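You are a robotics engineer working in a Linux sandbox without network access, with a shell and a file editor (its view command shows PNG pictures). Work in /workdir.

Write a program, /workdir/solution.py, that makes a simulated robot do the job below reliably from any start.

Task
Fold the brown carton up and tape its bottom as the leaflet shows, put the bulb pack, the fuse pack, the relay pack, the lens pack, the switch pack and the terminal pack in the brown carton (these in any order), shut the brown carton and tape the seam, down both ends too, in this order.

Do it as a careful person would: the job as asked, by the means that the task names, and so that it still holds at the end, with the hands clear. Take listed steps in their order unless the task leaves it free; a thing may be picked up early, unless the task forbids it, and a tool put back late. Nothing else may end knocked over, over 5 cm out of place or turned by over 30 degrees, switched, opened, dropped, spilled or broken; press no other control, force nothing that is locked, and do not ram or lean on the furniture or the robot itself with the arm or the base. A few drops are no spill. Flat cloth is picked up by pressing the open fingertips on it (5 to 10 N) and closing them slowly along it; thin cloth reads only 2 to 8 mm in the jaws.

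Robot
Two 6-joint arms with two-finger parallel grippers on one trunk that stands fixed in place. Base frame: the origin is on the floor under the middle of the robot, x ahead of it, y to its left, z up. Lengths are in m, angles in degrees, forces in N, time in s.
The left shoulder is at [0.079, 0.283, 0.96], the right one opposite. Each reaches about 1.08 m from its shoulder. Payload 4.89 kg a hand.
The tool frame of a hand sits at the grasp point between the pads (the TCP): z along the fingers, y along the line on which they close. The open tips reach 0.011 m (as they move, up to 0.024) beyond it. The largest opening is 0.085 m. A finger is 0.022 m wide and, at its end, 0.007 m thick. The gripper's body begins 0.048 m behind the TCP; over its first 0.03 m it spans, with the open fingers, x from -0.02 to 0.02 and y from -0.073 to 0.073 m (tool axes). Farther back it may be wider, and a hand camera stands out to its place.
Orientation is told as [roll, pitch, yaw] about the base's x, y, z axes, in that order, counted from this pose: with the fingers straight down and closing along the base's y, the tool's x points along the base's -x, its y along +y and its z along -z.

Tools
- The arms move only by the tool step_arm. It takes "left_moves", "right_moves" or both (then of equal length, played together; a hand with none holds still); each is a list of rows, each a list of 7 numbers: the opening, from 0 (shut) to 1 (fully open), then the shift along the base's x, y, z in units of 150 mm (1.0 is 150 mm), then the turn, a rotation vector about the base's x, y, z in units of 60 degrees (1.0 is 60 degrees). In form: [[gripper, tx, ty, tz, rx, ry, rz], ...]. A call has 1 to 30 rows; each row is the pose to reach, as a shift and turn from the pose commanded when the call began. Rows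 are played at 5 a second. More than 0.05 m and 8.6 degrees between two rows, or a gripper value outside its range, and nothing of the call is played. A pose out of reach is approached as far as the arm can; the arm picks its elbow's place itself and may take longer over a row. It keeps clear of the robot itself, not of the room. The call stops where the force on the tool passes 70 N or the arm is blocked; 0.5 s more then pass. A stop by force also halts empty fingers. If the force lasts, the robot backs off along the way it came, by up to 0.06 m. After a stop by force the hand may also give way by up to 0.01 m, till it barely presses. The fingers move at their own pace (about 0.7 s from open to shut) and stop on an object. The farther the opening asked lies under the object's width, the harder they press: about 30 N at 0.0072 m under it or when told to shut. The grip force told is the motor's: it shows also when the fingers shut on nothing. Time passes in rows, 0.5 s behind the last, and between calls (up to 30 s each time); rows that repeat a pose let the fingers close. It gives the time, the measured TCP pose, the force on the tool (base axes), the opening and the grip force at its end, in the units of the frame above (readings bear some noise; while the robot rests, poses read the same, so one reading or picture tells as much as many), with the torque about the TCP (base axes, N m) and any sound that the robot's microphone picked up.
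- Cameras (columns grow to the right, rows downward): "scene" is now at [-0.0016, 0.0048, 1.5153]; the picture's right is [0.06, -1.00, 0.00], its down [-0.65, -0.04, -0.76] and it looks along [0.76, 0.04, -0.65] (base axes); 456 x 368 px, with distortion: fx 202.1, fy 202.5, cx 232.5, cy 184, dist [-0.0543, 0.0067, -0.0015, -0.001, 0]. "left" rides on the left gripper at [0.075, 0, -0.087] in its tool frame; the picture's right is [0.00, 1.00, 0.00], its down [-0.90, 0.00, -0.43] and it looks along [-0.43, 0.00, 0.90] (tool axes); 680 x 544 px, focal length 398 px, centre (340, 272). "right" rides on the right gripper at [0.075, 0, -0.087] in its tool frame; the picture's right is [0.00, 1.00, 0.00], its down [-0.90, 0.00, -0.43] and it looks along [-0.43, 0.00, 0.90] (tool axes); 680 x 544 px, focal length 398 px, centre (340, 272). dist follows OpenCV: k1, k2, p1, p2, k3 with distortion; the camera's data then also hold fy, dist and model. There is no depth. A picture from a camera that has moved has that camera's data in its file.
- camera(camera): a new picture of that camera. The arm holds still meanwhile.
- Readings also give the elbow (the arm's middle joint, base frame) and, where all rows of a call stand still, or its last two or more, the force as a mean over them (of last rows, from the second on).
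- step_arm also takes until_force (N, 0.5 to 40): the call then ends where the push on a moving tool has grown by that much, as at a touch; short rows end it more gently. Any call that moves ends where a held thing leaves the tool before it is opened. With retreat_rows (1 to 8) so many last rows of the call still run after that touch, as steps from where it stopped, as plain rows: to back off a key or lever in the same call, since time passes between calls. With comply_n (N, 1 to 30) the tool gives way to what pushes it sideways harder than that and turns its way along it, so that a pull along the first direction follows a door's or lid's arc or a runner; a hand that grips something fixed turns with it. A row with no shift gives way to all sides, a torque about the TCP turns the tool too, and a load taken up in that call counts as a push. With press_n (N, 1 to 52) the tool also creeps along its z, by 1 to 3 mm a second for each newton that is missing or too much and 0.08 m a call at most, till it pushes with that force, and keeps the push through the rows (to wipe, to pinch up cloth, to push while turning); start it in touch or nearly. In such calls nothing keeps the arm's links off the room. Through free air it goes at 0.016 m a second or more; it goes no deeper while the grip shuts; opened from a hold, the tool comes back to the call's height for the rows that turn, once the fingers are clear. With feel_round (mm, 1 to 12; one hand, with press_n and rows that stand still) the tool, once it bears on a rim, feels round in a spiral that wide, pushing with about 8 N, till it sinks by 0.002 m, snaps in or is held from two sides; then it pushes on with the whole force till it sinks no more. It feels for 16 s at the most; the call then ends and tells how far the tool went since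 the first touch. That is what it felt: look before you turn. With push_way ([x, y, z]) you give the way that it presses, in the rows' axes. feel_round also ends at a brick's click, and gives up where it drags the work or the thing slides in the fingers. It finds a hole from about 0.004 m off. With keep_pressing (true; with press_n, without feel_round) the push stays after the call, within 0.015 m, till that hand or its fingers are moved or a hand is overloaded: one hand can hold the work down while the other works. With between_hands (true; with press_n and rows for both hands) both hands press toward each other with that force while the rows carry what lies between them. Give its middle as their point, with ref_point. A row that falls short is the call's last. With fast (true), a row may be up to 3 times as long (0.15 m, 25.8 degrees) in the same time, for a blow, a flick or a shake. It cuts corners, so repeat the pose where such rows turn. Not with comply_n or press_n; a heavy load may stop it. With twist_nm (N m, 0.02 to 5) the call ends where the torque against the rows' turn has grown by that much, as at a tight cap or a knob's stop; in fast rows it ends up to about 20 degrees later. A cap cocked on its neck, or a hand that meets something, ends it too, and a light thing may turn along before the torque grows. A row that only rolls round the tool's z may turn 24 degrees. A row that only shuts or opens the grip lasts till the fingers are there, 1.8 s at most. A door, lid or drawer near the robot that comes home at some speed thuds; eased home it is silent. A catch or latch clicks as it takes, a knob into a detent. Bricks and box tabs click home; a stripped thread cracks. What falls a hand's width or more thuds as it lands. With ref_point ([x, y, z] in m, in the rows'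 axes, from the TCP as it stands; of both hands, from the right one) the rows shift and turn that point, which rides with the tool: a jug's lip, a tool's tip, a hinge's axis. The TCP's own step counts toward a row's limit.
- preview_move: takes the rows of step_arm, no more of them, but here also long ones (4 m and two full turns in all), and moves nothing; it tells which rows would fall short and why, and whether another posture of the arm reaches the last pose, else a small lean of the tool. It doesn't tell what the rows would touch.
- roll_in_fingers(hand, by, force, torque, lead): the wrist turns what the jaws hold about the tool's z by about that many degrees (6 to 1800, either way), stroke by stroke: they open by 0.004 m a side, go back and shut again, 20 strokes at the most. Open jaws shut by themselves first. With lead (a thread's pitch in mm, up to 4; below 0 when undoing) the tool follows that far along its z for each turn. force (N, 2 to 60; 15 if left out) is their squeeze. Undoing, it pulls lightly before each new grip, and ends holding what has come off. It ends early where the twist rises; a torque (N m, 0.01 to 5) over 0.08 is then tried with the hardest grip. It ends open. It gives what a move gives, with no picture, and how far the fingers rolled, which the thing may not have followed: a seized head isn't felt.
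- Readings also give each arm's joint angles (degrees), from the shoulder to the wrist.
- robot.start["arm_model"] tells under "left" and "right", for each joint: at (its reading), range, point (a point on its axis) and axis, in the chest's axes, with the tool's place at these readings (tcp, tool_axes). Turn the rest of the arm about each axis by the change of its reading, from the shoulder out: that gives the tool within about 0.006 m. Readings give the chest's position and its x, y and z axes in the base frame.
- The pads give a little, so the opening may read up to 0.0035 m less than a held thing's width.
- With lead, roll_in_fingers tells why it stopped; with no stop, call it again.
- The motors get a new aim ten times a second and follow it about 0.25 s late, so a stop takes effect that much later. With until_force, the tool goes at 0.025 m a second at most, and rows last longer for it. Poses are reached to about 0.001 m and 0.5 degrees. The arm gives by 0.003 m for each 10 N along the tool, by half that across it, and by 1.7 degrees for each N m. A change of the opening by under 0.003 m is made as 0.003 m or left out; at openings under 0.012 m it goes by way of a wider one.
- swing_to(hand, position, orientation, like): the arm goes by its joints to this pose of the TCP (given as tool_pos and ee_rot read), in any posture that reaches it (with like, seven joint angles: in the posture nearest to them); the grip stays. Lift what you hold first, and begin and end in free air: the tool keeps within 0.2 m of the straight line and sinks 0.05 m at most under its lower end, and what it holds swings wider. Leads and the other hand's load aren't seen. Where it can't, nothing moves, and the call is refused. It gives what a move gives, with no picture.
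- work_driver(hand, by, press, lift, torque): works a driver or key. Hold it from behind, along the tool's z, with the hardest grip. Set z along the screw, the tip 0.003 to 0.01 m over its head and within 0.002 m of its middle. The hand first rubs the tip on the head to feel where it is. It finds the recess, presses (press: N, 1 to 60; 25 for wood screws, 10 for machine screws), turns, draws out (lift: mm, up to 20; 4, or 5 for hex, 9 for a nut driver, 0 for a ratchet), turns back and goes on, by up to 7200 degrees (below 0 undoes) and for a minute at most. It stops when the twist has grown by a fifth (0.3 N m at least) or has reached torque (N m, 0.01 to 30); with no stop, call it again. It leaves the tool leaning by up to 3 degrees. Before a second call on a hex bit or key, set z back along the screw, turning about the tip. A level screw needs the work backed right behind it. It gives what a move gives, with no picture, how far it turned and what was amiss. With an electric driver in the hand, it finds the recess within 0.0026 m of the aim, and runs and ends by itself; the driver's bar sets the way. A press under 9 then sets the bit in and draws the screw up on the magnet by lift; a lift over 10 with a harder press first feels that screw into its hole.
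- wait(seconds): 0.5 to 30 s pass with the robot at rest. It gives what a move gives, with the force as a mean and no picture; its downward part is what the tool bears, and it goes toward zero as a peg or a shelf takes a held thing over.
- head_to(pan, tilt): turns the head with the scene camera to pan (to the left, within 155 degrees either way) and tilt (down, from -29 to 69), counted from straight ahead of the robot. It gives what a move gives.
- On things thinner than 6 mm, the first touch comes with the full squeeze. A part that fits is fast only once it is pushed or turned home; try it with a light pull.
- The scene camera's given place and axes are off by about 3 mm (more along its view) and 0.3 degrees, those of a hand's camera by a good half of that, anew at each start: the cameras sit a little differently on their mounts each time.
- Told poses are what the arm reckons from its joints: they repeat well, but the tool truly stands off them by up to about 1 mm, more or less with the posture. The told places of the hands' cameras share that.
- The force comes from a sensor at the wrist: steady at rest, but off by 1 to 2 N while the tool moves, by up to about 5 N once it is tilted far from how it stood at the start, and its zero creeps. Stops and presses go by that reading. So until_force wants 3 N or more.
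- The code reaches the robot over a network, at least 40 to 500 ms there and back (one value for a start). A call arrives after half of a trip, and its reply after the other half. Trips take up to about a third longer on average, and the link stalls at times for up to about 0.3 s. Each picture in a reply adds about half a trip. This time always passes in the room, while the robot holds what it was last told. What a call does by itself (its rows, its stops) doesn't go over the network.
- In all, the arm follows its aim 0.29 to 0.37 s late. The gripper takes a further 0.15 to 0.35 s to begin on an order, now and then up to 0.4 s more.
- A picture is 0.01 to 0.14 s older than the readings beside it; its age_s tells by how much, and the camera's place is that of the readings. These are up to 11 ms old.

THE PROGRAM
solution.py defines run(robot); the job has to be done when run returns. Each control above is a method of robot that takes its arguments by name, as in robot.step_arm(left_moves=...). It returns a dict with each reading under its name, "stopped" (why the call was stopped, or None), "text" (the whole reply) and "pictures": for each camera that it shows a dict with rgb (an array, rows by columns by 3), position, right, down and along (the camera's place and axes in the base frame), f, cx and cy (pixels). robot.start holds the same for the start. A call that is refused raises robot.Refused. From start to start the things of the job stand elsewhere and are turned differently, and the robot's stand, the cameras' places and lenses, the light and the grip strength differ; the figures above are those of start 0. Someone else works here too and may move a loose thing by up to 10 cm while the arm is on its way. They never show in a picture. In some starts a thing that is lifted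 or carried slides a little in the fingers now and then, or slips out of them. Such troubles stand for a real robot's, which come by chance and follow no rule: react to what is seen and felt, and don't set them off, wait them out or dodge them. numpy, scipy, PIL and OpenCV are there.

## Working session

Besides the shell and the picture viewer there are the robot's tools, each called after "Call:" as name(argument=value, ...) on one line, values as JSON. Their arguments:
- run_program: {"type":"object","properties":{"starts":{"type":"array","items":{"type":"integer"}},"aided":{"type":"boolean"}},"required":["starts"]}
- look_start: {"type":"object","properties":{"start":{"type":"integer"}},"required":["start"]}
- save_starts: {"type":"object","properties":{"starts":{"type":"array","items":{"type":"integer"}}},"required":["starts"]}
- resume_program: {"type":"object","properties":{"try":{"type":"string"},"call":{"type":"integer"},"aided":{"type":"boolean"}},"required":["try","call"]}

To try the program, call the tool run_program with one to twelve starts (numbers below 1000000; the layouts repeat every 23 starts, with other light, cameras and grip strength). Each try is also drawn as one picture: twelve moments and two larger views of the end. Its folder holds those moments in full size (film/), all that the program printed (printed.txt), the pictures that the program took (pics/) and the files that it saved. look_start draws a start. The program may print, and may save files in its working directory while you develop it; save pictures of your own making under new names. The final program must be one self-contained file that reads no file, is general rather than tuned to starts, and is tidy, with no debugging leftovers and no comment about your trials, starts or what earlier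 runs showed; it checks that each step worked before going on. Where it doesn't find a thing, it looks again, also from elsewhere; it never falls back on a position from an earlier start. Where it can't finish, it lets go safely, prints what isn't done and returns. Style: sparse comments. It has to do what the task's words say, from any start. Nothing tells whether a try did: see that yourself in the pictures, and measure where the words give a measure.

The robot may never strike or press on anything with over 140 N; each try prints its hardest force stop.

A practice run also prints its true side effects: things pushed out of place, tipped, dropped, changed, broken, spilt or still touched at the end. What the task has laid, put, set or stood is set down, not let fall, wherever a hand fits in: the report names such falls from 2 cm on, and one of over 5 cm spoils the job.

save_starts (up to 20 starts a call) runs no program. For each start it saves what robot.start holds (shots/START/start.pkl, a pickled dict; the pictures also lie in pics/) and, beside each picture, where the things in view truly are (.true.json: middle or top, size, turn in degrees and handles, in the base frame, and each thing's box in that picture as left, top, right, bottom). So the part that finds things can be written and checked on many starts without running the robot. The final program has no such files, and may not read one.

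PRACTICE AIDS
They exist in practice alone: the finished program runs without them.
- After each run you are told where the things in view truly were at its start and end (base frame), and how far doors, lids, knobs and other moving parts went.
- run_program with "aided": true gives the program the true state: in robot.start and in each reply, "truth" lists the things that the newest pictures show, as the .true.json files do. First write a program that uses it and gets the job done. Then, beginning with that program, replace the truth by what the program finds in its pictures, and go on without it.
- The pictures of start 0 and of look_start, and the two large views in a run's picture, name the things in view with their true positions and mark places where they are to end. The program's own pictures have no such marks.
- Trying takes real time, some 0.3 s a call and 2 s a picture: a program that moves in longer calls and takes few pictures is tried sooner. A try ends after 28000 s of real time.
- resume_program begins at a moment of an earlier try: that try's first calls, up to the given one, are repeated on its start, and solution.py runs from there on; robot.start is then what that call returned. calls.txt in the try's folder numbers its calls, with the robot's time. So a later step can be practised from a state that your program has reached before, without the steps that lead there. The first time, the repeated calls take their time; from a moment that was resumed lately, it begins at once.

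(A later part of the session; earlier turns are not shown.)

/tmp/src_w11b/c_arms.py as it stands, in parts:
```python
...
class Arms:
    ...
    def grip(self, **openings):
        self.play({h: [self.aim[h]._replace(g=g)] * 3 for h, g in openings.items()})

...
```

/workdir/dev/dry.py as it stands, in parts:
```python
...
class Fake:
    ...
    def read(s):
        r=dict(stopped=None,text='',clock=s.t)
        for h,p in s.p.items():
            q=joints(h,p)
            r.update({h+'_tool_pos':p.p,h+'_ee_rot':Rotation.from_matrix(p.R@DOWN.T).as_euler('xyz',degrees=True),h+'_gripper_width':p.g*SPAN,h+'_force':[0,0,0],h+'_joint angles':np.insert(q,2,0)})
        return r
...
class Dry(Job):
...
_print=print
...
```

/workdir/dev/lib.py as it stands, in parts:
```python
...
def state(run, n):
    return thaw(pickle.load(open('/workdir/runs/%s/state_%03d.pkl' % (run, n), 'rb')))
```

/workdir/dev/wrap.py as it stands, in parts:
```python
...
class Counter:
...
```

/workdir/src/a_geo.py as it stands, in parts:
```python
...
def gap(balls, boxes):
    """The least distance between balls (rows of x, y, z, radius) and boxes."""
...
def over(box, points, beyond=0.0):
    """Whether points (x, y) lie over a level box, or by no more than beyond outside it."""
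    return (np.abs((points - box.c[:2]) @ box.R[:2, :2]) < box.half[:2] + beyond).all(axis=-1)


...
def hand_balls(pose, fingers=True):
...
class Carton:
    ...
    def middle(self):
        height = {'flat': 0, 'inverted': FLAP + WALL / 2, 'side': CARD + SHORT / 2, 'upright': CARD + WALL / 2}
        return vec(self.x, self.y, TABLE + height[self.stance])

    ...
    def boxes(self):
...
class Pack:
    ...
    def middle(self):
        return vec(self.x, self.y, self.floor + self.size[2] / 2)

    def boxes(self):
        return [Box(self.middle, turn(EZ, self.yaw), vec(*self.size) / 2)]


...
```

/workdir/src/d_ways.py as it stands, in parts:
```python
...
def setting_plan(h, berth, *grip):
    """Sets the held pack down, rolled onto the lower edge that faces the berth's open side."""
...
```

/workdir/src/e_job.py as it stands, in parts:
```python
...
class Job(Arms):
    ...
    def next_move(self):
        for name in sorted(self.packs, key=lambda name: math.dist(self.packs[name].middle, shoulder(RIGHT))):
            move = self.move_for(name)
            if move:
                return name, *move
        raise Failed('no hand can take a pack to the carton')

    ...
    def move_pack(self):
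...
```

View /workdir/runs/067_start83/film.png

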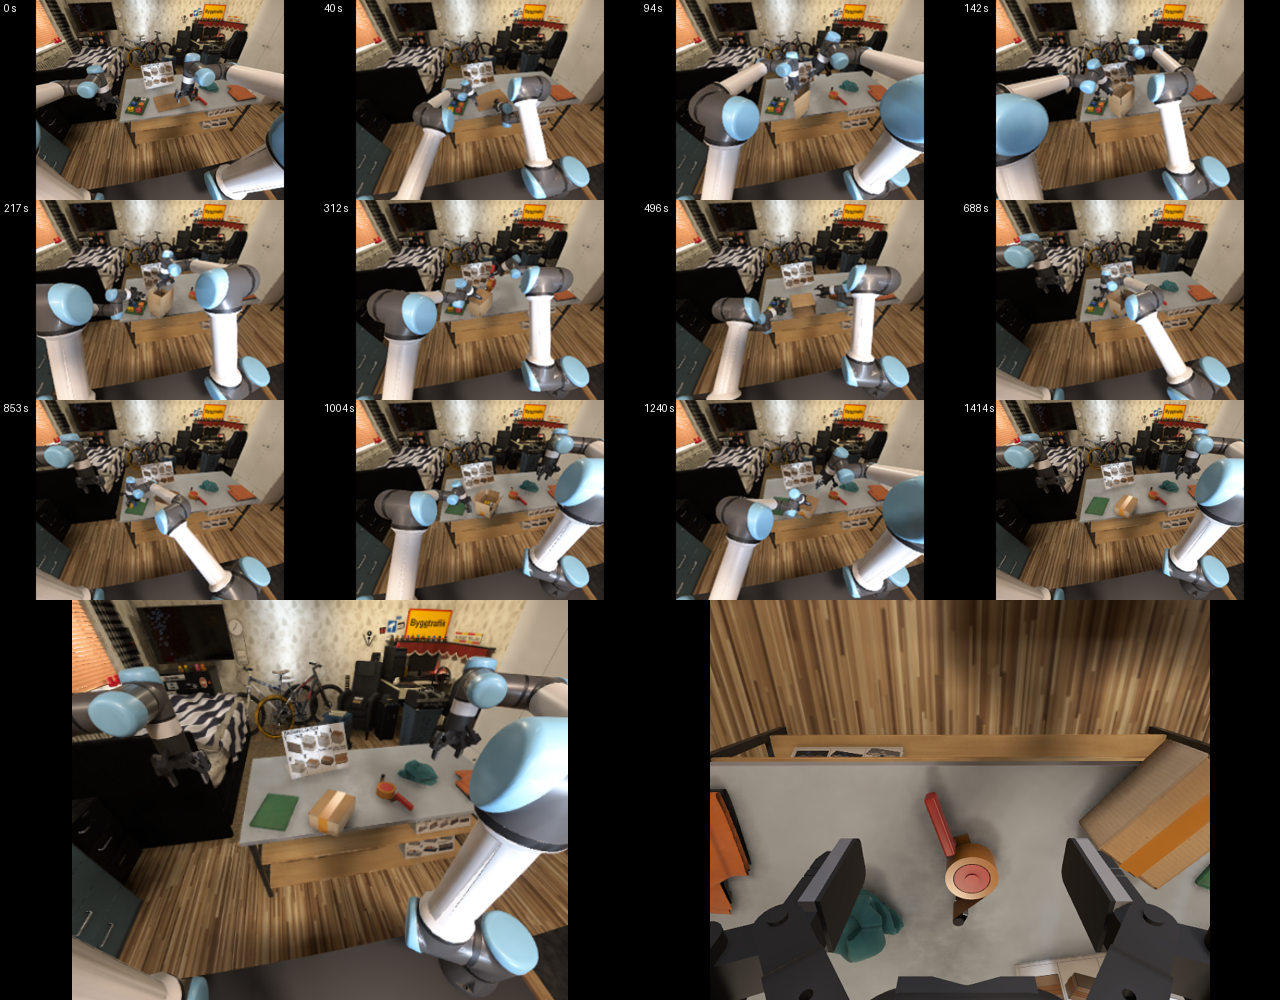

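```bash
cd /workdir && grep -A7 -m2 "move_pack" runs/065_start60/log.txt | cut -c1-190; cat > /tmp/an5.py <<'EOF'
import sys; sys.argv=sys.argv[:1]
exec(open('/workdir/dev/dry.py').read().rsplit("if __name__",1)[0])
import re,collections
T=collections.defaultdict(list)
for f in sorted(glob.glob('/workdir/runs/06[345]*/log.txt')):
    run=f.split('/')[-2]; L=open(f).read()
    for m in re.finditer(r'== #(\d+) \S+ move_pack.*?(?=\n== |\Z)',L,re.S):
        j=Dry(Fake()); st=state(run,int(m[1]))
        for k in ('edge','end','tray','carton','gun','packs','packed'): setattr(j,k,st[k])
        try: name,berth,(h,grip,taken,put)=j.next_move()
        except Failed: continue
        c=j.carton
        if not over(c.inside,berth.pack.middle[:2]): continue
        d=(berth.pack.middle-c.middle); col,row=round(d@c.e/0.062),round(d@c.f/0.033)
        P=setting_plan(h,berth,*grip,put); p=P['sink'][h][-1]
        room=gap(hand_balls(p,False),c.boxes())
        stops=re.findall(r'stopped in row (\d+) \(\w+ hand\): the force',m[0])
        T[abs(col),row*(1-2*put),grip[1]].append((round(room*1000),'/'.join(stops)))
for k in sorted(T):
    v=T[k]; _print(k,len(v),'room',min(x[0] for x in v),max(x[0] for x in v),dict(collections.Counter(x[1] for x in v)))
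EOF
timeout 560 python3 /tmp/an5.py
```

```text
== #250 t681 move_pack upr(0.7831 -0.1326 -49.4 c90 n0 f0 r-38 l-38) 11:26
    fuse ('right', (1, 6), 0, 0) (0.7679 -0.0641 40.6) 20
   #256 fuse stays 
   clasp 0.0416 8.5 True
   #265 stopped in row 10 (right hand): the force on the tool changed by as much as was asked; the commanded pose now lies on the row's line, as far along as the tool got
   #269 fuse stays 
== #269 t745 move_pack upr(0.7831 -0.1326 -49.4 c90 n0 f0 r-38 l-38) 11:28
    lens ('left', (0, 42), 1, 1) (0.7810 0.1091 0.0) 0
   #275 lens stays 
   clasp 0.0512 7.9 True
   #288 lens stays 
== #288 t795 move_pack upr(0.7831 -0.1326 -49.4 c90 n0 f0 r-38 l-38) 11:29
    lens ('right', (1, -20), 1, 0) (0.7177 -0.1070 40.6) 20
   #293 lens stays 
(0, -1, -26) 10 room 4 6 {'': 10}
(0, -1, -20) 6 room 15 15 {'': 6}
(0, -1, -14) 15 room 3 9 {'': 13, '10': 2}
(0, 1, 0) 1 room 7 7 {'': 1}
(0, 1, 6) 48 room 10 14 {'': 35, '10': 12, '4': 1}
(1, -1, -26) 7 room 6 6 {'': 7}
(1, -1, -20) 25 room 17 17 {'': 25}
(1, -1, -14) 9 room 6 17 {'': 9}
(1, 1, 6) 117 room 12 16 {'': 109, '4': 5, '10': 3}
(1, 1, 12) 1 room 2 2 {'4': 1}
```

```bash
cd /workdir; ls src dev; wc -l src/*; cat src/e_job.py
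```

```text
dev:
base.py
build
crowd.py
dbg.py
dry.py
drygun.py
e1.py
e10.py
e11.py
e12.py
e13.py
e14.py
e15.py
e16.py
e17.py
e18.py
e19.py
e2.py
e20.py
e21.py
e22.py
e23.py
e24.py
e25.py
e26.py
e27.py
e28.py
e29.py
e3.py
e30.py
e31.py
e32.py
e33.py
e34.py
e35.py
e36.py
e37.py
e38.py
e4.py
e5.py
e6.py
e7.py
e8.py
e9.py
ed.py
fuzz.py
gun.py
kin.py
labels.pkl
lay.py
lib.py
mk
mont.py
odd.py
open1.py
ortho.py
peek.py
sig.py
sq.py
sv.py
sv2.py
trace.txt
worlds.pkl
worlds.py
wrap.py

src:
a_geo.py
b_see.py
c_arms.py
d_ways.py
e_job.py
z_run.py
   363 src/a_geo.py
   374 src/b_see.py
   198 src/c_arms.py
   387 src/d_ways.py
   894 src/e_job.py
    10 src/z_run.py
  2226 total


# ---------------------------------------------------------------- the job

FLIPS = list(itertools.product((1, -1), repeat=2))
OPENINGS = list(itertools.product((20, 28, 36), (0, 10, 20)))
SQUARINGS = [(lean, bend, left, -right) for bend in (0, 20) for lean in (0, 15) for left, right in FLIPS]
SHORT_FOLDS = [(leans, *flips) for leans in ((20, 20), (10, 10), (0, 0), (20, 0)) for flips in FLIPS]
SIDE_HOLDS = [(50,), (58,), (42,), (66,)]
TIPPINGS = list(itertools.product((45, 30, 60, 20), (60, 75, 45, 90), (1, -1)))
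SHIFTINGS = list(itertools.product(('right', 'left'), (0, 20, -20), (1, -1)))
SURVEYS = [((0.66, 0.06, 1.22, 5), (0.66, -0.44, 1.22, 5)), ((0.68, 0.25, 1.25, 8), (0.68, -0.62, 1.25, 8)),
           ((0.62, -0.05, 1.15, 18), (0.62, -0.35, 1.15, 18))]
VIEWPOINTS = [(swing, slant) for slant in (36, 44, 52) for swing in (12, 25, 0)]
STEEP_VIEWPOINTS = [(swing, slant) for slant in (8, 18, 27) for swing in (12, 0)] + VIEWPOINTS
END_VIEWPOINTS = [(swing, slant) for swing in (90, 80, 70) for slant in (60, 52)]
SLOTS = [(-1, 1), (-1, -1), (1, 1), (1, -1), (0, 1), (0, -1)]
STOWING_GRIPS = [(1, lean) for lean in (6, -20, 0, 12, -14, -26)]
RELAY_GRIPS = [(across, lean) for lean in (0, 15, 30, -15, 42) for across in (1, 0)]
GUN_LEAN, GUN_SAG = 35, 6
GUN_GRIPS = list(itertools.product((0, 20, -15, 35), (0, 1)))
RAKINGS = [(yaw, lean) for lean in (0, 20, 35, 50) for yaw in (0, 30, -30, 60)]
OVERSHEAR = 138
HOLDING, ROLLING = 19, 7.5


def footprint(boxes):
    points, _ = edge_points(boxes, 0.02)
    return np.column_stack([points, np.zeros(len(points))])


def walls(carton):
    return carton.boxes()[::2] if carton.stance in ('inverted', 'upright') else carton.boxes()


def gun_balls(hold):
    return placed(GUN_BALLS, hold.roller - hold.R @ ROLLER, hold.R)


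def sheared(spot):
    """How the carton stands, a little short of its spot, before it is squared."""
    return replace(spot, x=spot.x - 0.015 * spot.e[0], y=spot.y - 0.015 * spot.e[1], corner=30)


def riding(pack, before, after):
    """A pack in the carton, after that has moved."""
    x, y, _ = after.middle + turn(EZ, after.yaw - before.yaw) @ (pack.middle - before.middle)
    return replace(pack, x=x, y=y, yaw=pack.yaw + after.yaw - before.yaw)


def lies_on(upper, lower):
    return upper.floor > lower.floor + 0.02 and over(lower.boxes()[0], upper.middle[:2], 0.015)


def moved(a, b):
    return math.hypot(a.x - b.x, a.y - b.y) + abs(wrap(a.yaw - b.yaw, 180)) * 0.002


class Job(Arms):
    def __init__(self, robot):
        super().__init__(robot)
        self.white = {}
        self.edge = self.end = self.tray = self.carton = self.spot = self.gun = self.gun_place = self.hold = None
        self.packs, self.packed, self.barred = {}, {}, []
        self.bearers = ()

    # -------------------------------------------------------- what stands where

    def table(self):
        return Box(vec(self.edge + 0.4, -0.4, TABLE - 0.04), np.eye(3), vec(0.4, 1.0, 0.04))

    def things(self, but=None):
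        """What stands on the table, apart from the carton and the thing named."""
        boxes = [Box(vec(self.edge + 0.62, -0.4, TABLE), np.eye(3), vec(0.2, 1.0, 0.2))]
        boxes += self.gun.boxes() if self.gun and not self.hold and but != 'gun' else []
        if self.packs or self.packed:
            return boxes + [self.tray] + [pack.boxes()[0] for name, pack in {**self.packs, **self.packed}.items() if name != but]
        return boxes + [self.tray, self.tray._replace(half=self.tray.half + (-0.02, -0.02, 0.03))]

    def scenery(self):
        return [self.table()] + self.things()

    def on_table(self, beyond=-0.004):
        return (MAP[..., 0] > self.edge - beyond) & (MAP[..., 0] < self.edge + 0.45 + beyond) & (MAP[..., 1] < self.end - 0.004)

    def travel(self, h, goal):
        boxes = self.scenery() + self.carton.boxes() if self.carton else [Box(vec(1.0, 0, 0.7), np.eye(3), vec(0.5, 1.5, 0.12))]
        self.move(h, *self.route(h, goal, boxes))

    def park(self, h):
        self.travel(h, REST[h]._replace(g=self.aim[h].g))

    def arrive(self, ways):
        """Takes the hands to the first poses of their ways; one that is in the other's way makes room first."""
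        goals = {h: way[0] for h, way in ways.items()}
        for h, goal in goals.items():
            there = arm_balls(h, joints(h, goal), goal, self.load[h])
            if apart(there, self.balls(OTHER[h])) < 0.03 and math.dist(self.aim[h].p, goal.p) > 0.03:
                self.park(OTHER[h])
            self.travel(h, goal)

    def views(self, *hands):
        views = self.look(*hands)
        for h, view in zip(hands, views):
            if h not in self.white:
                self.white[h] = table_white(view)
            view.balance(self.white[h])
        return views

    def overview(self, poses):
        self.arrive({h: [Pose(vec(x, y, z), leaning(0, lean), 1)] for h, (x, y, z, lean) in zip(SIDE, poses)})
        return self.views(LEFT, RIGHT)

    def survey(self):
        views, carton = [], None
        for poses in SURVEYS:
            views += self.overview(poses)
            self.edge, self.end = find_table(views) or (None, None)
            if self.edge:
                self.tray = self.tray or find_tray(views, self.on_table())
                self.gun = self.gun or find_gun(views, self.on_table())
                carton = carton or find_flat_carton(views, self.on_table(), self.edge)
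            if self.tray and self.gun and carton:
                self.carton, self.gun_place = carton, self.gun
                return
        raise Failed('the carton, the tray or the tape gun was not found')

    def view_of(self, target, viewpoints, distance):
        """Pictures of a place, from viewpoints that the hands have room to take."""
        boxes = self.scenery() + self.carton.boxes()
        resting = {h: [self.aim[h]] for h in SIDE if h not in viewpoints}

        def rate(ways, least):
            room = margin(ways, boxes, least=least)
            return min(room, margin({**ways, **resting}, [], least=least)) if resting else room

        options = itertools.product(*([(h, [viewing(h, target, *o, distance)]) for o in viewpoints[h]] for h in viewpoints))
        self.arrive(choose(map(dict, options), rate, 0.025))
        return self.views(*viewpoints)

    def see_carton(self, free=(), viewpoints=dict.fromkeys(SIDE, VIEWPOINTS), others=()):
        """Measures the carton's place and the angles named in free.

        If it is not there, searches round, also for the other guesses."""
        guess = self.carton
        for distance in (0.42, 0.52):
            views = self.view_of(guess.middle + EZ * 0.02, viewpoints, distance)
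            found = max((fit_carton(views, g, self.edge, 0.02, free) for g in (guess, *others)), key=quality_of)
            if found[1] < 0.65:
                found = max(found, *(search_carton(views, g, self.edge, free) for g in (guess, *others)), key=quality_of)
            if found[1] > 0.55:
                self.carton = found[0]
                self.packed = {name: riding(pack, guess, self.carton) for name, pack in self.packed.items()}
                return views
        raise Failed('the carton was not found')

    def stays(self, hands):
        return outline_fit(self.views(*hands), self.carton, self.edge) > 0.3

    def prepare(self, build, options, work=walls, boxes=None):
        """Chooses a plan, hovers at its start and makes sure that the carton is still where the plan has it."""
        for _ in range(3):
            carton = self.carton
            option = choose(options, room_for(partial(build, carton), boxes or self.scenery(), work(carton), self.load))
            plan = build(carton, *option)
            self.arrive(plan['hover'])
            if self.stays(plan['hover']):
                return plan
            self.see_carton()
            if moved(carton, self.carton) < 0.008:
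                self.arrive(plan['hover'])
                return build(self.carton, *option)
        raise Failed('the carton does not stay in place')

    def pinch(self, *hands):
        self.grip(**dict.fromkeys(hands, 0.0))
        self.check_pinch(*hands)

    def check_pinch(self, *hands):
        if not all(0.001 < self.width(h) < 0.009 for h in hands):
            raise Failed('a flap is not in the fingers')

    # -------------------------------------------------------- folding

    def spots(self, carton, yaws, insets, clear):
        """Places for the carton, as far to the left as the other things allow."""
        things = self.things()
        for inset, yaw in itertools.product(insets, yaws):
            places = (replace(carton, x=self.edge + inset, y=y, yaw=yaw) for y in np.arange(-0.14, -0.5, -0.01))
            yield from itertools.islice((spot for spot in places if gap(footprint(walls(spot)), things) > clear), 1)

    def work_spot(self, stance, clears):
        """Where both arms have room to square, shut and tape the carton."""
        hold = gun_hold(GUN_LEAN + GUN_SAG)

        def rate(spot, least):
            tasks = [(partial(short_flaps_plan, spot, 125), SHORT_FOLDS), (partial(taping_plan, spot, hold), SIDE_HOLDS)]
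            if stance == 'inverted':
                tasks.append((partial(squaring_plan, sheared(spot), spot, OVERSHEAR), SQUARINGS))
            room = 1.0
            for build, options in tasks:
                room = min(room, best(options, room_for(build, [self.table()]), need=least)[1])
                if room <= least:
                    break
            return room

        blank = Carton(0, 0, 0, stance)
        return choose((spot for clear in clears for spot in self.spots(blank, (-48, -54, -42), (0.105, 0.09, 0.078), clear)), rate)

    def draw_carton_near(self):
        """Slides the flat carton to where both hands reach it, if it does not lie there."""
        things = self.things()

        def rate(place, least):
            if gap(footprint(blended(flat, place, 0.5).boxes()), things) < min(0.0, gap(footprint(flat.boxes()), things) - 0.001):
                return -1.0
            return best(OPENINGS, room_for(partial(opening_plan, place), things, [self.table()]), 0.008, least)[1]

        for _ in range(2):
            flat = self.carton
            if rate(flat, -1.0) >= 0.004:
                return
            yaws = np.clip(flat.yaw, -100, -75), -90, -80
            spots = (spot for clear in (0.025, 0.012, 0.002) for spot in self.spots(flat, yaws, (0.12, 0.14, 0.1), clear))
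            goal = choose(spots, rate, 0.008)
            plan = self.prepare(lambda carton: dragging_plan(carton, goal), [()])
            self.do(plan['near'])
            self.do(plan['drag'], step=0.005)
            self.do(plan['leave'])
            self.carton = goal
            self.see_carton()

    def stand_carton(self):
        self.draw_carton_near()
        self.spot = self.work_spot('inverted', (0.03, 0.018))
        plan = self.prepare(opening_plan, OPENINGS, work=lambda flat: [self.table()], boxes=self.things())
        self.do(plan['near'], step=0.02)
        self.do(plan['pin'], step=0.004)
        self.do(plan['scoop'], step=0.003)
        self.do(plan['reach'], step=0.004, angle=3)
        self.pinch(RIGHT)
        self.do(plan['open'], step=0.02)
        self.do(plan['leave'])
        self.check_pinch(RIGHT)
        self.park(LEFT)
        standing = sheared(self.spot)
        plan = standing_plan(self.aim[RIGHT], standing)
        self.bearers = RIGHT,
        self.do(plan['swing'], step=0.02, angle=5)
        self.check_pinch(RIGHT)
        self.do(plan['stand'], step=0.005)
        self.bearers = ()
        self.grip(right=0.3)
        self.do(plan['leave'])
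        self.carton = standing
        self.see_carton(('corner',))

    def square_carton(self):
        for _ in range(3):
            plan = self.prepare(lambda carton, *o: squaring_plan(carton, self.spot, OVERSHEAR, *o), SQUARINGS)
            self.do(plan['reach'], step=0.015, guard=12)
            self.pinch(LEFT, RIGHT)
            self.do(plan['shear'], step=0.02)
            self.do(plan['square'], step=0.02)
            self.grip(left=0.6, right=0.6)
            self.do(plan['leave'])
            self.carton = self.spot
            self.see_carton(('corner',))
            if abs(self.carton.corner - 90) < 6:
                self.carton = replace(self.carton, corner=90)
                return
        raise Failed('the carton does not stay square')

    def fold_short_flaps(self):
        for enough in (57, 50, 45):
            plan = self.prepare(lambda carton, *o: short_flaps_plan(carton, 125, *o), SHORT_FOLDS)
            self.do(plan['fold'], step=0.02, guard=20)
            self.do(plan['leave'])
            self.carton = replace(self.carton, near=62, far=62)
            self.see_carton(('near', 'far'))
            if min(self.carton.near, self.carton.far) > enough:
                return
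        raise Failed('the short flaps do not stay down')

    def fold_long_flaps(self):
        """Ends with the left hand holding both flaps shut."""
        plan = self.prepare(long_flaps_plan, [()])
        self.do(plan['reach'], step=0.02)
        self.pinch(LEFT)
        self.do(plan['press'], step=0.02, guard=25)
        self.do(plan['lay'], guard=25)
        self.carton = replace(self.carton, near=78, far=78, left=15)
        self.do(plan['cross'])
        self.do(plan['shut right'], step=0.02, guard=25)
        self.carton = replace(self.carton, right=52)
        self.do(plan['ease'])
        self.grip(left=0.25)
        self.do(plan['change'])
        self.hold_shut(plan)

    def shut_again(self):
        plan = self.prepare(shutting_plan, [()])
        self.do(plan['reach'], step=0.02, guard=12)
        self.do(plan['shut right'], step=0.02, guard=25)
        self.hold_shut(plan)

    def hold_shut(self, plan):
        self.carton = replace(self.carton, near=90, far=90, left=90, right=90)
        free = self.resting_force(LEFT)
        self.do(plan['shut left'], step=0.015)
        self.do(plan['leave'])
        self.bear(LEFT, lambda x: {LEFT: [straddling(self.carton, 90, -x)]}, -EZ, HOLDING, free, 0.012)
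        self.see_carton(viewpoints={RIGHT: VIEWPOINTS})

    # -------------------------------------------------------- taping

    def see_gun(self):
< truncated lines 400-662 >
...     break
            press += 0.0015 if squeeze < 5 else 0.001
        else:
            raise Failed('the hands do not meet the carton')
        self.bearers = LEFT, RIGHT
        self.do(plan['carry'], step=0.015, angle=5)
        self.do(plan['set'], step=0.004)
        self.bearers = ()
        self.do(plan['leave'], step=0.015)
        self.carton = goal
        self.see_carton(others=[carton])

    def turn_over(self):
        while self.carton.stance != 'upright':
            self.tip_carton()

    def shift_carton(self, goal):
        self.park(LEFT)
        plan = self.prepare(lambda carton, *o: shifting_plan(carton, goal, *o), SHIFTINGS)
        self.do(plan['reach'], step=0.015, guard=12)
        self.pinch(RIGHT)
        self.do(plan['slide'], step=0.015, angle=5)
        self.grip(right=0.4)
        self.do(plan['leave'])
        self.carton = replace(self.carton, x=goal.x, y=goal.y, yaw=goal.yaw)
        self.see_carton()

    def open_wide(self):
        self.spot = self.work_spot('upright', (0.05, 0.035, 0.02))
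        if moved(self.carton, self.spot) > 0.015:
            self.shift_carton(self.spot)
        for beyond in (82, 88, 88):
            self.spread_flaps(beyond)
            if max(self.carton.left, self.carton.right) < -26:
                return
        raise Failed('the long flaps do not stay apart')

    def spread_flaps(self, beyond):
        plan = self.prepare(lambda carton, *o: spreading_plan(carton, beyond, *o), [(20, -1), (20, 1), (35, -1), (35, 1)])
        self.do(plan['spread'], step=0.02, guard=20)
        self.do(plan['leave'])
        self.carton = replace(self.carton, left=46 - beyond, right=46 - beyond)
        self.see_carton(('left', 'right'))

    # -------------------------------------------------------- packing

    def floor_at(self, x, y):
        if over(self.carton.inside, vec(x, y)):
            return TABLE + 1.5 * CARD
        return TABLE + 0.004 * over(self.tray, vec(x, y))

    def note_pack(self, name, pack):
        former = self.packs.pop(name, None) or self.packed.pop(name, pack)
        pack = replace(pack, yaw=former.yaw + wrap(pack.yaw - former.yaw, 180))
        (self.packed if over(self.carton.inside, pack.middle[:2]) else self.packs)[name] = pack

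    def seek_packs(self, names, place):
        """Looks for packs round place, and then all over the work area."""
        names = list(names)
        for name in names:
            self.packed.pop(name, None)
        middle = self.carton.middle
        for target, distance, radius in ((place, 0.3, 0.22), (middle, 0.36, 0.2), (place, 0.45, 0.4), (middle, 0.5, 0.5)):
            h = LEFT if target[1] > self.carton.y + 0.1 else RIGHT
            self.park(OTHER[h])
            view, = self.view_of(target, {h: STEEP_VIEWPOINTS}, distance)
            region = self.on_table() & (np.linalg.norm(MAP - target[:2], axis=2) < radius)
            for name in list(names):
                known = [pack.boxes()[0] for other, pack in {**self.packs, **self.packed}.items() if other not in names]
                pack = find_pack(view, name, region, self.floor_at, self.carton.boxes() + self.gun.boxes() + known)
                if pack:
                    self.note_pack(name, pack)
                    names.remove(name)
            if not names:
                return
        raise Failed('the %s pack was not found' % names[0])

    def pack_stays(self, name, h):
        """Measures a pack anew from close by; tells whether it is about where it was thought to be."""
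        pack = {**self.packs, **self.packed}[name]
        (view,), hidden = self.views(h), self.things(name) + self.carton.boxes()
        if name in self.packed and bears_label(view, name, pack, hidden):
            return True
        found, quality = fit_pack(view, name, pack, (0, 90), hidden)
        if quality > 0.7:
            self.note_pack(name, found)
        return quality > 0.7

    def best_half(self, build, boxes, least):
        """Which way round the hand has more room for a plan, and how much."""
        return best((0, 1), lambda half, low: margin(flattened(build(half)), boxes, least=low), need=least)

    def best_transfer(self, h, name, pack, berth, grips, least=-0.003):
        """The hand, the grip and the hand's half turns at both ends that suit a transfer best, with their room."""
        boxes = self.things(name) + self.carton.boxes()
        found, top = None, least
        for grip in grips:
            taken, room = self.best_half(lambda half: fetching_plan(h, pack, *grip, half), boxes, top)
            if taken is not None:
                put, left = self.best_half(lambda half: setting_plan(h, berth, *grip, half), boxes, top)
                if put is not None:
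                    found, top = (h, grip, taken, put), min(room, left)
            if top > 0.008:
                break
        return found, top

    def berth_for(self, name):
        size, others = self.packs[name].size, [pack.boxes()[0] for pack in self.packed.values()]
        floor = [berth_in(self.carton, size, *slot) for slot in SLOTS]
        tops = [berth_in(self.carton, size, 0, row, box.c[2] + box.half[2]) for row in (1, -1, 0) for box in others
                if box.c[2] < TABLE + 0.04 and over(box, self.carton.at(0, 0.033 * row, 0)[:2], -0.008)]
        for berth in floor + tops:
            if gap(footprint(berth.pack.boxes()), others) > -0.002 and all(math.dist(berth.pack.middle, p) > 0.015 for p in self.barred):
                yield berth

    def relay_places(self, name):
        """Free places for a pack, those first that both hands reach most easily."""
        things = self.things(name) + self.carton.boxes()
        places = [vec(self.edge + inset, y, TABLE) for inset in np.arange(0.045, 0.3, 0.02)
                  for y in np.arange(self.gun.y, self.end - 0.05, 0.02)]
        for place in sorted(places, key=lambda p: max(math.dist(p, shoulder(LEFT)) - 0.08, math.dist(p, shoulder(RIGHT)))):
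            on_tray = over(self.tray, place[:2], -0.045)
            clear = gap(vec([*place[:2], TABLE + 0.02 + 0.03 * on_tray, 0.0]), things) > (0.037 if on_tray else 0.04)
            if clear and not over(self.carton.inside, place[:2]):
                for yaw in range(0, 180, 15):
                    yield Berth(Pack(*place[:2], yaw, self.floor_at(*place[:2]), self.packs[name].size), EX, 0, 0.05)

    def move_for(self, name):
        """A transfer into the carton, or else one to a place from where the right hand can go on."""
        pack, boxes = self.packs[name], self.things(name) + self.carton.boxes()

        def works(plan, h, place, grip, least=-0.003):
            return self.best_half(lambda half: plan(h, place, *grip, half), boxes, least)[0] is not None

        takes = {h: [grip for grip in RELAY_GRIPS if works(fetching_plan, h, pack, grip, 0.001)] for h in SIDE}
        for berth in self.berth_for(name):
            for h in (RIGHT, LEFT):
                transfer, _ = self.best_transfer(h, name, pack, berth, STOWING_GRIPS)
                if transfer:
                    return berth, transfer
            grips = [grip for grip in STOWING_GRIPS if works(setting_plan, RIGHT, berth, grip)]
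            for relay in self.relay_places(name) if grips and any(takes.values()) else ():
                if any(works(fetching_plan, RIGHT, relay.pack, grip, 0.004) for grip in grips):
                    for h in SIDE:
                        transfer, _ = self.best_transfer(h, name, pack, relay, takes[h], 0.001)
                        if transfer:
                            return relay, transfer
        return None

    def next_move(self):
        for name in sorted(self.packs, key=lambda name: math.dist(self.packs[name].middle, shoulder(RIGHT))):
            move = self.move_for(name)
            if move:
                return name, *move
        raise Failed('no hand can take a pack to the carton')

    def take_pack(self, name, h, *grip):
        """Tells whether the hand has lifted the pack."""
        planned = self.packs[name]
        self.park(OTHER[h])
        self.arrive(fetching_plan(h, planned, *grip)['hover'])
        if not self.pack_stays(name, h):
            self.seek_packs([name], planned.middle)
            self.park(OTHER[h])
        pack = self.packs.get(name)
        if not pack or pack.size != planned.size or moved(planned, pack) > 0.02:
            return False
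        plan = fetching_plan(h, pack, *grip)
        if margin(flattened(plan), self.things(name) + self.carton.boxes()) < -0.006:
            return False
        self.arrive(plan['hover'])
        if self.play(plan['reach'], step=0.02, guard=10):
            if self.clasp(h, pack.size[grip[0]]):
                self.load[h] = vec([0, 0, 0.02, 0.036])
                self.play(self.gripping(plan['lift']), step=0.015)
                return True
            self.grip(**{h: plan['reach'][h][0].g})
        self.do(plan['hover'])
        return False

    def clasp(self, h, width):
        """Shuts the fingers on a pack no farther than is needed to hold it, since a hard grip crushes it."""
        for under in (0.0013, 0.003, 0.0045):
            self.grip(**{h: (width + 0.004) / SPAN})
            if self.width(h) > width + 0.006:
                break
            self.grip(**{h: (width - under) / SPAN})
            if self.squeeze(h) > 2.5:
                return True
        return False

    def lower_pack(self, h, plan):
        """Takes the held pack to a berth and lets go of it if it gets down there."""
        self.arrive(self.gripping(plan['hover']))
        self.play(self.gripping(plan['sink']), step=0.02, guard=8)
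        short = self.pose(h).p[2] - plan['sink'][h][-1].p[2]
        if short > 0.014:
            self.do(self.gripping(plan['hover']), step=0.02)
            return False
        self.load[h] = None
        self.grip(**{h: plan['release'][h][0].g})
        self.do(plan['leave'], step=0.02)
        return True

    def move_pack(self):
        name, berth, (h, grip, taken, put) = self.next_move()
        if not self.take_pack(name, h, *grip, taken):
            return
        pack = self.packs.pop(name)
        for place in (nudged(berth, by) for by in (0, 0.007, -0.007)):
            if self.lower_pack(h, setting_plan(h, place, *grip, put)):
                self.note_pack(name, place.pack)
                if not self.pack_stays(name, h):
                    self.seek_packs([name], place.pack.middle)
                return
        self.barred.append(berth.pack.middle)
        if not self.lower_pack(h, setting_plan(h, Berth(pack, EX, 0, 0.05), *grip, taken)):
            raise Failed('there is no place for the %s pack' % name)
        self.note_pack(name, pack)
        self.take_stock()

    def take_stock(self):
        """Measures the carton anew and makes sure of the packs that are thought to be in it."""
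        self.see_carton()
        self.park(LEFT)
        view, = self.view_of(self.carton.middle, {RIGHT: STEEP_VIEWPOINTS}, 0.3)
        there = [name for name, pack in self.packed.items() if bears_label(view, name, pack, self.carton.boxes())]
        there += [name for name, pack in self.packed.items() if any(lies_on(self.packed[upper], pack) for upper in there)]
        missing = [name for name in PACK_TINTS if name not in self.packs and name not in there]
        if missing:
            self.seek_packs(missing, self.tray.c)

    def pack_up(self):
        self.seek_packs([name for name in PACK_TINTS if name not in self.packed], self.tray.c)
        for _ in range(24):
            if not self.packs:
                self.take_stock()
            if not self.packs:
                return
            self.move_pack()
        raise Failed('the packs do not get into the carton')

    # -------------------------------------------------------- the whole job

    def let_go(self):
        """Sets down what is held and takes the hands up."""
        if self.hold:
            self.lift_gun()
            self.lift_hand(LEFT)
            self.put_gun_down()
        bearers = self.bearers or [h for h in SIDE if self.load[h] is not None]
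        if bearers:
            depth = min(self.aim[h].p[2] for h in bearers) - TABLE - 0.03
            self.play({h: [up(self.aim[h], -depth)] for h in bearers}, step=0.01, guard=6)
        self.bearers, self.load = (), dict.fromkeys(SIDE)
        self.grip(**{h: min(1.0, self.width(h) / SPAN + 0.15) for h in SIDE})
        for h in SIDE:
            self.lift_hand(h)

    def lift_gun(self):
        """Takes the roller off the carton and high enough over it for any tape to part."""
        hand = self.aim[RIGHT]
        x, y, z = hand.p + hand.R @ self.hold.roller - self.carton.on_lid(0, 0, 0)
        clear = shifted(hand, unit(vec(x, y, 0.04)) * 0.025)
        self.play({RIGHT: [clear, up(clear, max(0.0, 0.1 - z))]}, step=0.015)

    def lift_hand(self, h):
        if self.aim[h].p[2] < TABLE + 0.26:
            pose = backed(self.aim[h], 0.06)
            self.play({h: [pose, up(pose, max(0.0, TABLE + 0.26 - pose.p[2]))]}, step=0.02, guard=25)

    def look_again(self):
        """Finds out how the carton has been left."""
        carton = self.carton
        if carton and carton.stance in ('flat', 'side'):
            self.see_carton(others=[tipped(carton)] if carton.stance == 'side' else [])
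        elif carton and carton.right > 35:
            self.carton = replace(carton, left=52, right=52)
            self.see_carton(others=[replace(carton, left=90, right=90)])
        elif carton:
            self.see_carton(('corner', *FLAPS), others=[replace(carton, near=65, far=65, left=left) for left in (carton.left, 0)])

    def fold_up(self):
        if not self.carton:
            self.survey()
        if self.carton.stance == 'flat':
            self.stand_carton()
        self.square_carton()

    def withdraw(self):
        self.park(RIGHT)
        self.park(LEFT)

    def work(self):
        """Takes the steps in turn, each up to four times; returns those that are not done and the reason."""
        steps = [('fold the carton up', self.fold_up),
                 ('tape its bottom', self.seal),
                 ('put the tape gun aside', self.restore_gun),
                 ('turn the carton over', self.turn_over),
                 ('open it wide', self.open_wide),
                 ('put the packs in', self.pack_up),
                 ('shut it and tape the seam', self.seal),
                 ('put the tape gun back', self.restore_gun),
                 ('take the hands away', self.withdraw)]
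        failures = []
        while steps and len(failures) < 4:
            try:
                if failures:
                    self.let_go()
                    self.look_again()
                steps[0][1]()
                steps, failures = steps[1:], []
            except (Failed, self.robot.Refused) as failure:
                failures.append(str(failure))
        return [name for name, _ in steps], failures
```

```bash
cd /workdir; sed -n 398,665p src/e_job.py
```

```text
    def fetch_gun(self):
        """Brings the gun to the far end of the seam, and measures how it lies in the fingers."""
        for _ in range(3):
            self.take_gun()
            empty, = self.views(LEFT)
            self.move(RIGHT, *self.low_way(self.aim[RIGHT], self.hold), step=0.03)
            hold = find_roller(*self.views(LEFT), empty, self.pose(RIGHT), self.hold)
            if hold:
                self.hold, self.load[RIGHT] = hold, gun_balls(hold)
                return
            self.put_gun_back()
        raise Failed('the roller of the tape gun is not seen')

    def put_gun_back(self):
        self.move(RIGHT, *self.low_way(self.gun_rest(), self.hold)[::-1], step=0.03)
        self.put_gun_down()

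    def restore_gun(self):
        """Brings a fallen gun back to its place, the right way up."""
        for _ in range(8):
            if self.gun is self.gun_place:
                return
            self.park(LEFT)
            self.see_gun()
            gun = self.gun
            goal = Gun(self.edge - 0.014, -0.7, 50, -1) if gun.side < 0 else self.gun_place
            if gun.stands:
                self.topple_gun()
            elif not gun.side:
                self.rake_gun()
            elif math.dist(gun.at(ROLL), goal.at(ROLL)) + math.dist(gun.middle, goal.middle) > 0.025:
                self.slide_gun(goal)
            elif gun.side < 0:
                self.handle_gun(righting_plan(gun), replace(gun, side=1))
            else:
                self.gun_place = gun
        raise Failed('the tape gun does not get back to its place')

    def handle_gun(self, plan, goal):
        self.arrive(plan['hover'])
        self.do(plan['reach'], step=0.02, guard=12)
        self.grip_handle()
        self.do(plan['carry'], step=0.015, angle=6, guard=25)
        self.do(plan['leave'], step=0.02)
        self.gun = replace(goal)

    def slide_gun(self, goal):
        """Slides the gun as far toward goal as one grip allows."""
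        gun, boxes = self.gun, [self.table(), self.tray] + self.carton.boxes()
        gaps = [gap(footprint(gun_between(gun, goal, t).boxes()), boxes[1:]) for t in np.linspace(0, 1, 16)]
        for share in (1, 0.7, 0.4) if min(gaps) > min(-0.005, gaps[0] - 0.004) else ():
            stop = gun_between(gun, goal, share)
            grip, _ = best(GUN_GRIPS, room_for(partial(sliding_plan, gun, stop), boxes), 0.003)
            if grip:
                return self.handle_gun(sliding_plan(gun, stop, *grip), stop)
        self.rake_gun()

    def topple_gun(self):
        gun, boxes = self.gun, [self.table(), self.tray] + self.carton.boxes()
        plan = toppling_plan(gun, *choose(RAKINGS, room_for(partial(toppling_plan, gun), boxes)))
        self.arrive(plan['hover'])
        self.do(plan['sweep'], step=0.01, guard=10)
        self.gun = replace(gun, stands=False)

    def rake_gun(self):
        """Draws the gun by its roll to where there is room all round it."""
        roll, boxes = self.gun.at(ROLL + EZ * 0.029), [self.table(), self.tray] + self.carton.boxes()
        goal = vec(self.edge + 0.12, self.carton.y - 0.37, roll[2])
        plan = raking_plan(roll, goal, *choose(RAKINGS, room_for(partial(raking_plan, roll, goal), boxes)))
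        self.arrive(plan['hover'])
        if not self.play(plan['touch'], step=0.01, guard=6):
            self.play({RIGHT: [shifted(up(self.aim[RIGHT], -0.004), (goal - roll) * t) for t in (0, 1)]}, step=0.01)
        self.move(RIGHT, up(self.aim[RIGHT], 0.08))
        self.gun = replace(self.gun, x=self.gun.x + goal[0] - roll[0], y=self.gun.y + goal[1] - roll[1])

    def bear(self, h, stage, way, force, free, extra):
        """Finds the extra press in a stage that makes a hand push along way with about that force."""
        for tolerance in (0.1, 0.1, 0.1, 0.15, 0.2, 0.3, 0.35, 0.35):
            self.do(stage(extra), step=0.003)
            missing = force + (self.resting_force(h) - free) @ way
            if -0.25 * force < missing < tolerance * force:
                return extra
            extra += float(np.clip(missing / 1200, -0.004, 0.004))
        raise Failed('the carton is not felt where it should be')

    def resting_force(self, h):
        self.wait()
        return self.force(h)

    def start_tape(self, plan):
        """Rolls the tape up the far wall and onto the lid; returns the extra press that the lid needs."""
        hanging, e = self.force(RIGHT), self.carton.e

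        def far_wall(extra):
            if self.force(RIGHT)[2] > hanging[2] + 3.5:
                self.grip_gun_anew()
                raise Failed('the tape gun has slid through the fingers')
            return plan(far=extra)

        def rolls():
            return (self.resting_force(RIGHT) - hanging) @ e < 4.5

        self.do(plan()['behind'], step=0.02)
        far = self.bear(RIGHT, lambda x: far_wall(x)['far wall'], -e, ROLLING, self.resting_force(RIGHT), -0.003)
        self.do(far_wall(far)['rise'], step=0.005)
        for lid in np.arange(-0.001, -0.035, -0.003):
            self.do(plan(lid=lid)['lid'], step=0.003)
            if rolls():
                lid = self.bear(RIGHT, lambda x: plan(lid=x)['lid'], -EZ, ROLLING, hanging, lid)
                self.do(plan(lid=lid)['first third'], step=0.005)
                break
        if not rolls():
            raise Failed('the roller does not get onto the lid')
        return lid

    def tape_seam(self):
        carton = self.carton
        lean, = choose(SIDE_HOLDS, room_for(partial(taping_plan, carton, self.hold), [self.table()]), 0.018)
        plan = partial(taping_plan, carton, self.hold, lean)
        lid = self.start_tape(plan)
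        self.do(plan()['change'])
        self.bear(LEFT, lambda x: plan(beside=x)['beside'], -EZ, HOLDING, self.resting_force(LEFT), 0.004)
        self.do(plan(lid=lid)['seam'], step=0.006)
        self.do(plan(lid=lid)['corner'], step=0.004)
        free = self.resting_force(RIGHT)
        near = self.bear(RIGHT, lambda x: plan(lid=lid, near=x)['near wall'], carton.e, ROLLING, free, -0.001)
        self.do(plan(lid=lid, near=near)['sink'], step=0.004)
        self.do(plan(lid=lid)['part'], step=0.008)
        with contextlib.suppress(Slipped):
            self.do(plan(lid=lid)['back'])
            self.put_gun_back()

    def seal(self):
        self.restore_gun()
        if self.carton.right > 80 and self.taped():
            return
        if self.carton.right > 35:
            self.shut_again()
        else:
            if max(self.carton.left, self.carton.right) > 12:
                self.spread_flaps(60)
            self.fold_short_flaps()
            self.fold_long_flaps()
        self.fetch_gun()
        self.tape_seam()
        if not self.taped():
            raise Failed('the tape does not lie along the seam and down both ends')

    def taped(self):
        views = self.see_carton(viewpoints={LEFT: VIEWPOINTS, RIGHT: END_VIEWPOINTS})
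        return all(tape_share(views, self.carton, k) > 0.7 for k in (-1, 0, 1))

    # -------------------------------------------------------- turning over

    def tip_carton(self):
        carton = self.carton

        def options(h, goal, least):
            def rate(o, low):
                way = tipping_way(carton, goal, h, *o, 0.003)
                return min(margin({h: sum(way.values(), [])}, self.scenery(), least=low),
                           margin({h: way['hover'] + way['near']}, [], carton.boxes()) + 0.005,
                           margin({h: way['leave']}, [], goal.boxes()) + 0.005)
            return best(TIPPINGS, rate, 0.015, least)

        goal = choose(self.spots(tipped(carton), (-88, -80, -96), (0.1, 0.085, 0.12), 0.03),
                      lambda spot, least: min(options(h, spot, least)[1] for h in (RIGHT, LEFT)))
        ways = {h: options(h, goal, -0.003)[0] for h in SIDE}

        def build(carton, press=0.002):
            return joined(*(tipping_way(carton, goal, h, *ways[h], press) for h in SIDE))

        plan = self.prepare(build, [()], work=lambda carton: [])
        self.do(plan['near'], step=0.02)
        self.wait()
        free, press = self.force(RIGHT) - self.force(LEFT), -0.001
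        for _ in range(8):
            plan = build(self.carton, press)
            self.do(plan['squeeze'], step=0.002)
            self.wait()
            squeeze = (self.force(RIGHT) - self.force(LEFT) - free) @ carton.e / 2
            if squeeze > 9:
                break
            press += 0.0015 if squeeze < 5 else 0.001
        else:
            raise Failed('the hands do not meet the carton')
        self.bearers = LEFT, RIGHT
        self.do(plan['carry'], step=0.015, angle=5)
        self.do(plan['set'], step=0.004)
        self.bearers = ()
        self.do(plan['leave'], step=0.015)
        self.carton = goal
        self.see_carton(others=[carton])

    def turn_over(self):
        while self.carton.stance != 'upright':
            self.tip_carton()

    def shift_carton(self, goal):
        self.park(LEFT)
        plan = self.prepare(lambda carton, *o: shifting_plan(carton, goal, *o), SHIFTINGS)
        self.do(plan['reach'], step=0.015, guard=12)
        self.pinch(RIGHT)
        self.do(plan['slide'], step=0.015, angle=5)
        self.grip(right=0.4)
        self.do(plan['leave'])
        self.carton = replace(self.carton, x=goal.x, y=goal.y, yaw=goal.yaw)
        self.see_carton()

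    def open_wide(self):
        self.spot = self.work_spot('upright', (0.05, 0.035, 0.02))
        if moved(self.carton, self.spot) > 0.015:
            self.shift_carton(self.spot)
        for beyond in (82, 88, 88):
            self.spread_flaps(beyond)
            if max(self.carton.left, self.carton.right) < -26:
                return
        raise Failed('the long flaps do not stay apart')

    def spread_flaps(self, beyond):
        plan = self.prepare(lambda carton, *o: spreading_plan(carton, beyond, *o), [(20, -1), (20, 1), (35, -1), (35, 1)])
        self.do(plan['spread'], step=0.02, guard=20)
        self.do(plan['leave'])
        self.carton = replace(self.carton, left=46 - beyond, right=46 - beyond)
        self.see_carton(('left', 'right'))

    # -------------------------------------------------------- packing

    def floor_at(self, x, y):
        if over(self.carton.inside, vec(x, y)):
            return TABLE + 1.5 * CARD
        return TABLE + 0.004 * over(self.tray, vec(x, y))

    def note_pack(self, name, pack):
        former = self.packs.pop(name, None) or self.packed.pop(name, pack)
        pack = replace(pack, yaw=former.yaw + wrap(pack.yaw - former.yaw, 180))
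        (self.packed if over(self.carton.inside, pack.middle[:2]) else self.packs)[name] = pack

    def seek_packs(self, names, place):
        """Looks for packs round place, and then all over the work area."""
        names = list(names)
        for name in names:
            self.packed.pop(name, None)
        middle = self.carton.middle
        for target, distance, radius in ((place, 0.3, 0.22), (middle, 0.36, 0.2), (place, 0.45, 0.4), (middle, 0.5, 0.5)):
            h = LEFT if target[1] > self.carton.y + 0.1 else RIGHT
            self.park(OTHER[h])
            view, = self.view_of(target, {h: STEEP_VIEWPOINTS}, distance)
            region = self.on_table() & (np.linalg.norm(MAP - target[:2], axis=2) < radius)
            for name in list(names):
                known = [pack.boxes()[0] for other, pack in {**self.packs, **self.packed}.items() if other not in names]
                pack = find_pack(view, name, region, self.floor_at, self.carton.boxes() + self.gun.boxes() + known)
                if pack:
                    self.note_pack(name, pack)
                    names.remove(name)
            if not names:
                return
        raise Failed('the %s pack was not found' % names[0])

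    def pack_stays(self, name, h):
        """Measures a pack anew from close by; tells whether it is about where it was thought to be."""
        pack = {**self.packs, **self.packed}[name]
        (view,), hidden = self.views(h), self.things(name) + self.carton.boxes()
        if name in self.packed and bears_label(view, name, pack, hidden):
            return True
        found, quality = fit_pack(view, name, pack, (0, 90), hidden)
        if quality > 0.7:
            self.note_pack(name, found)
```

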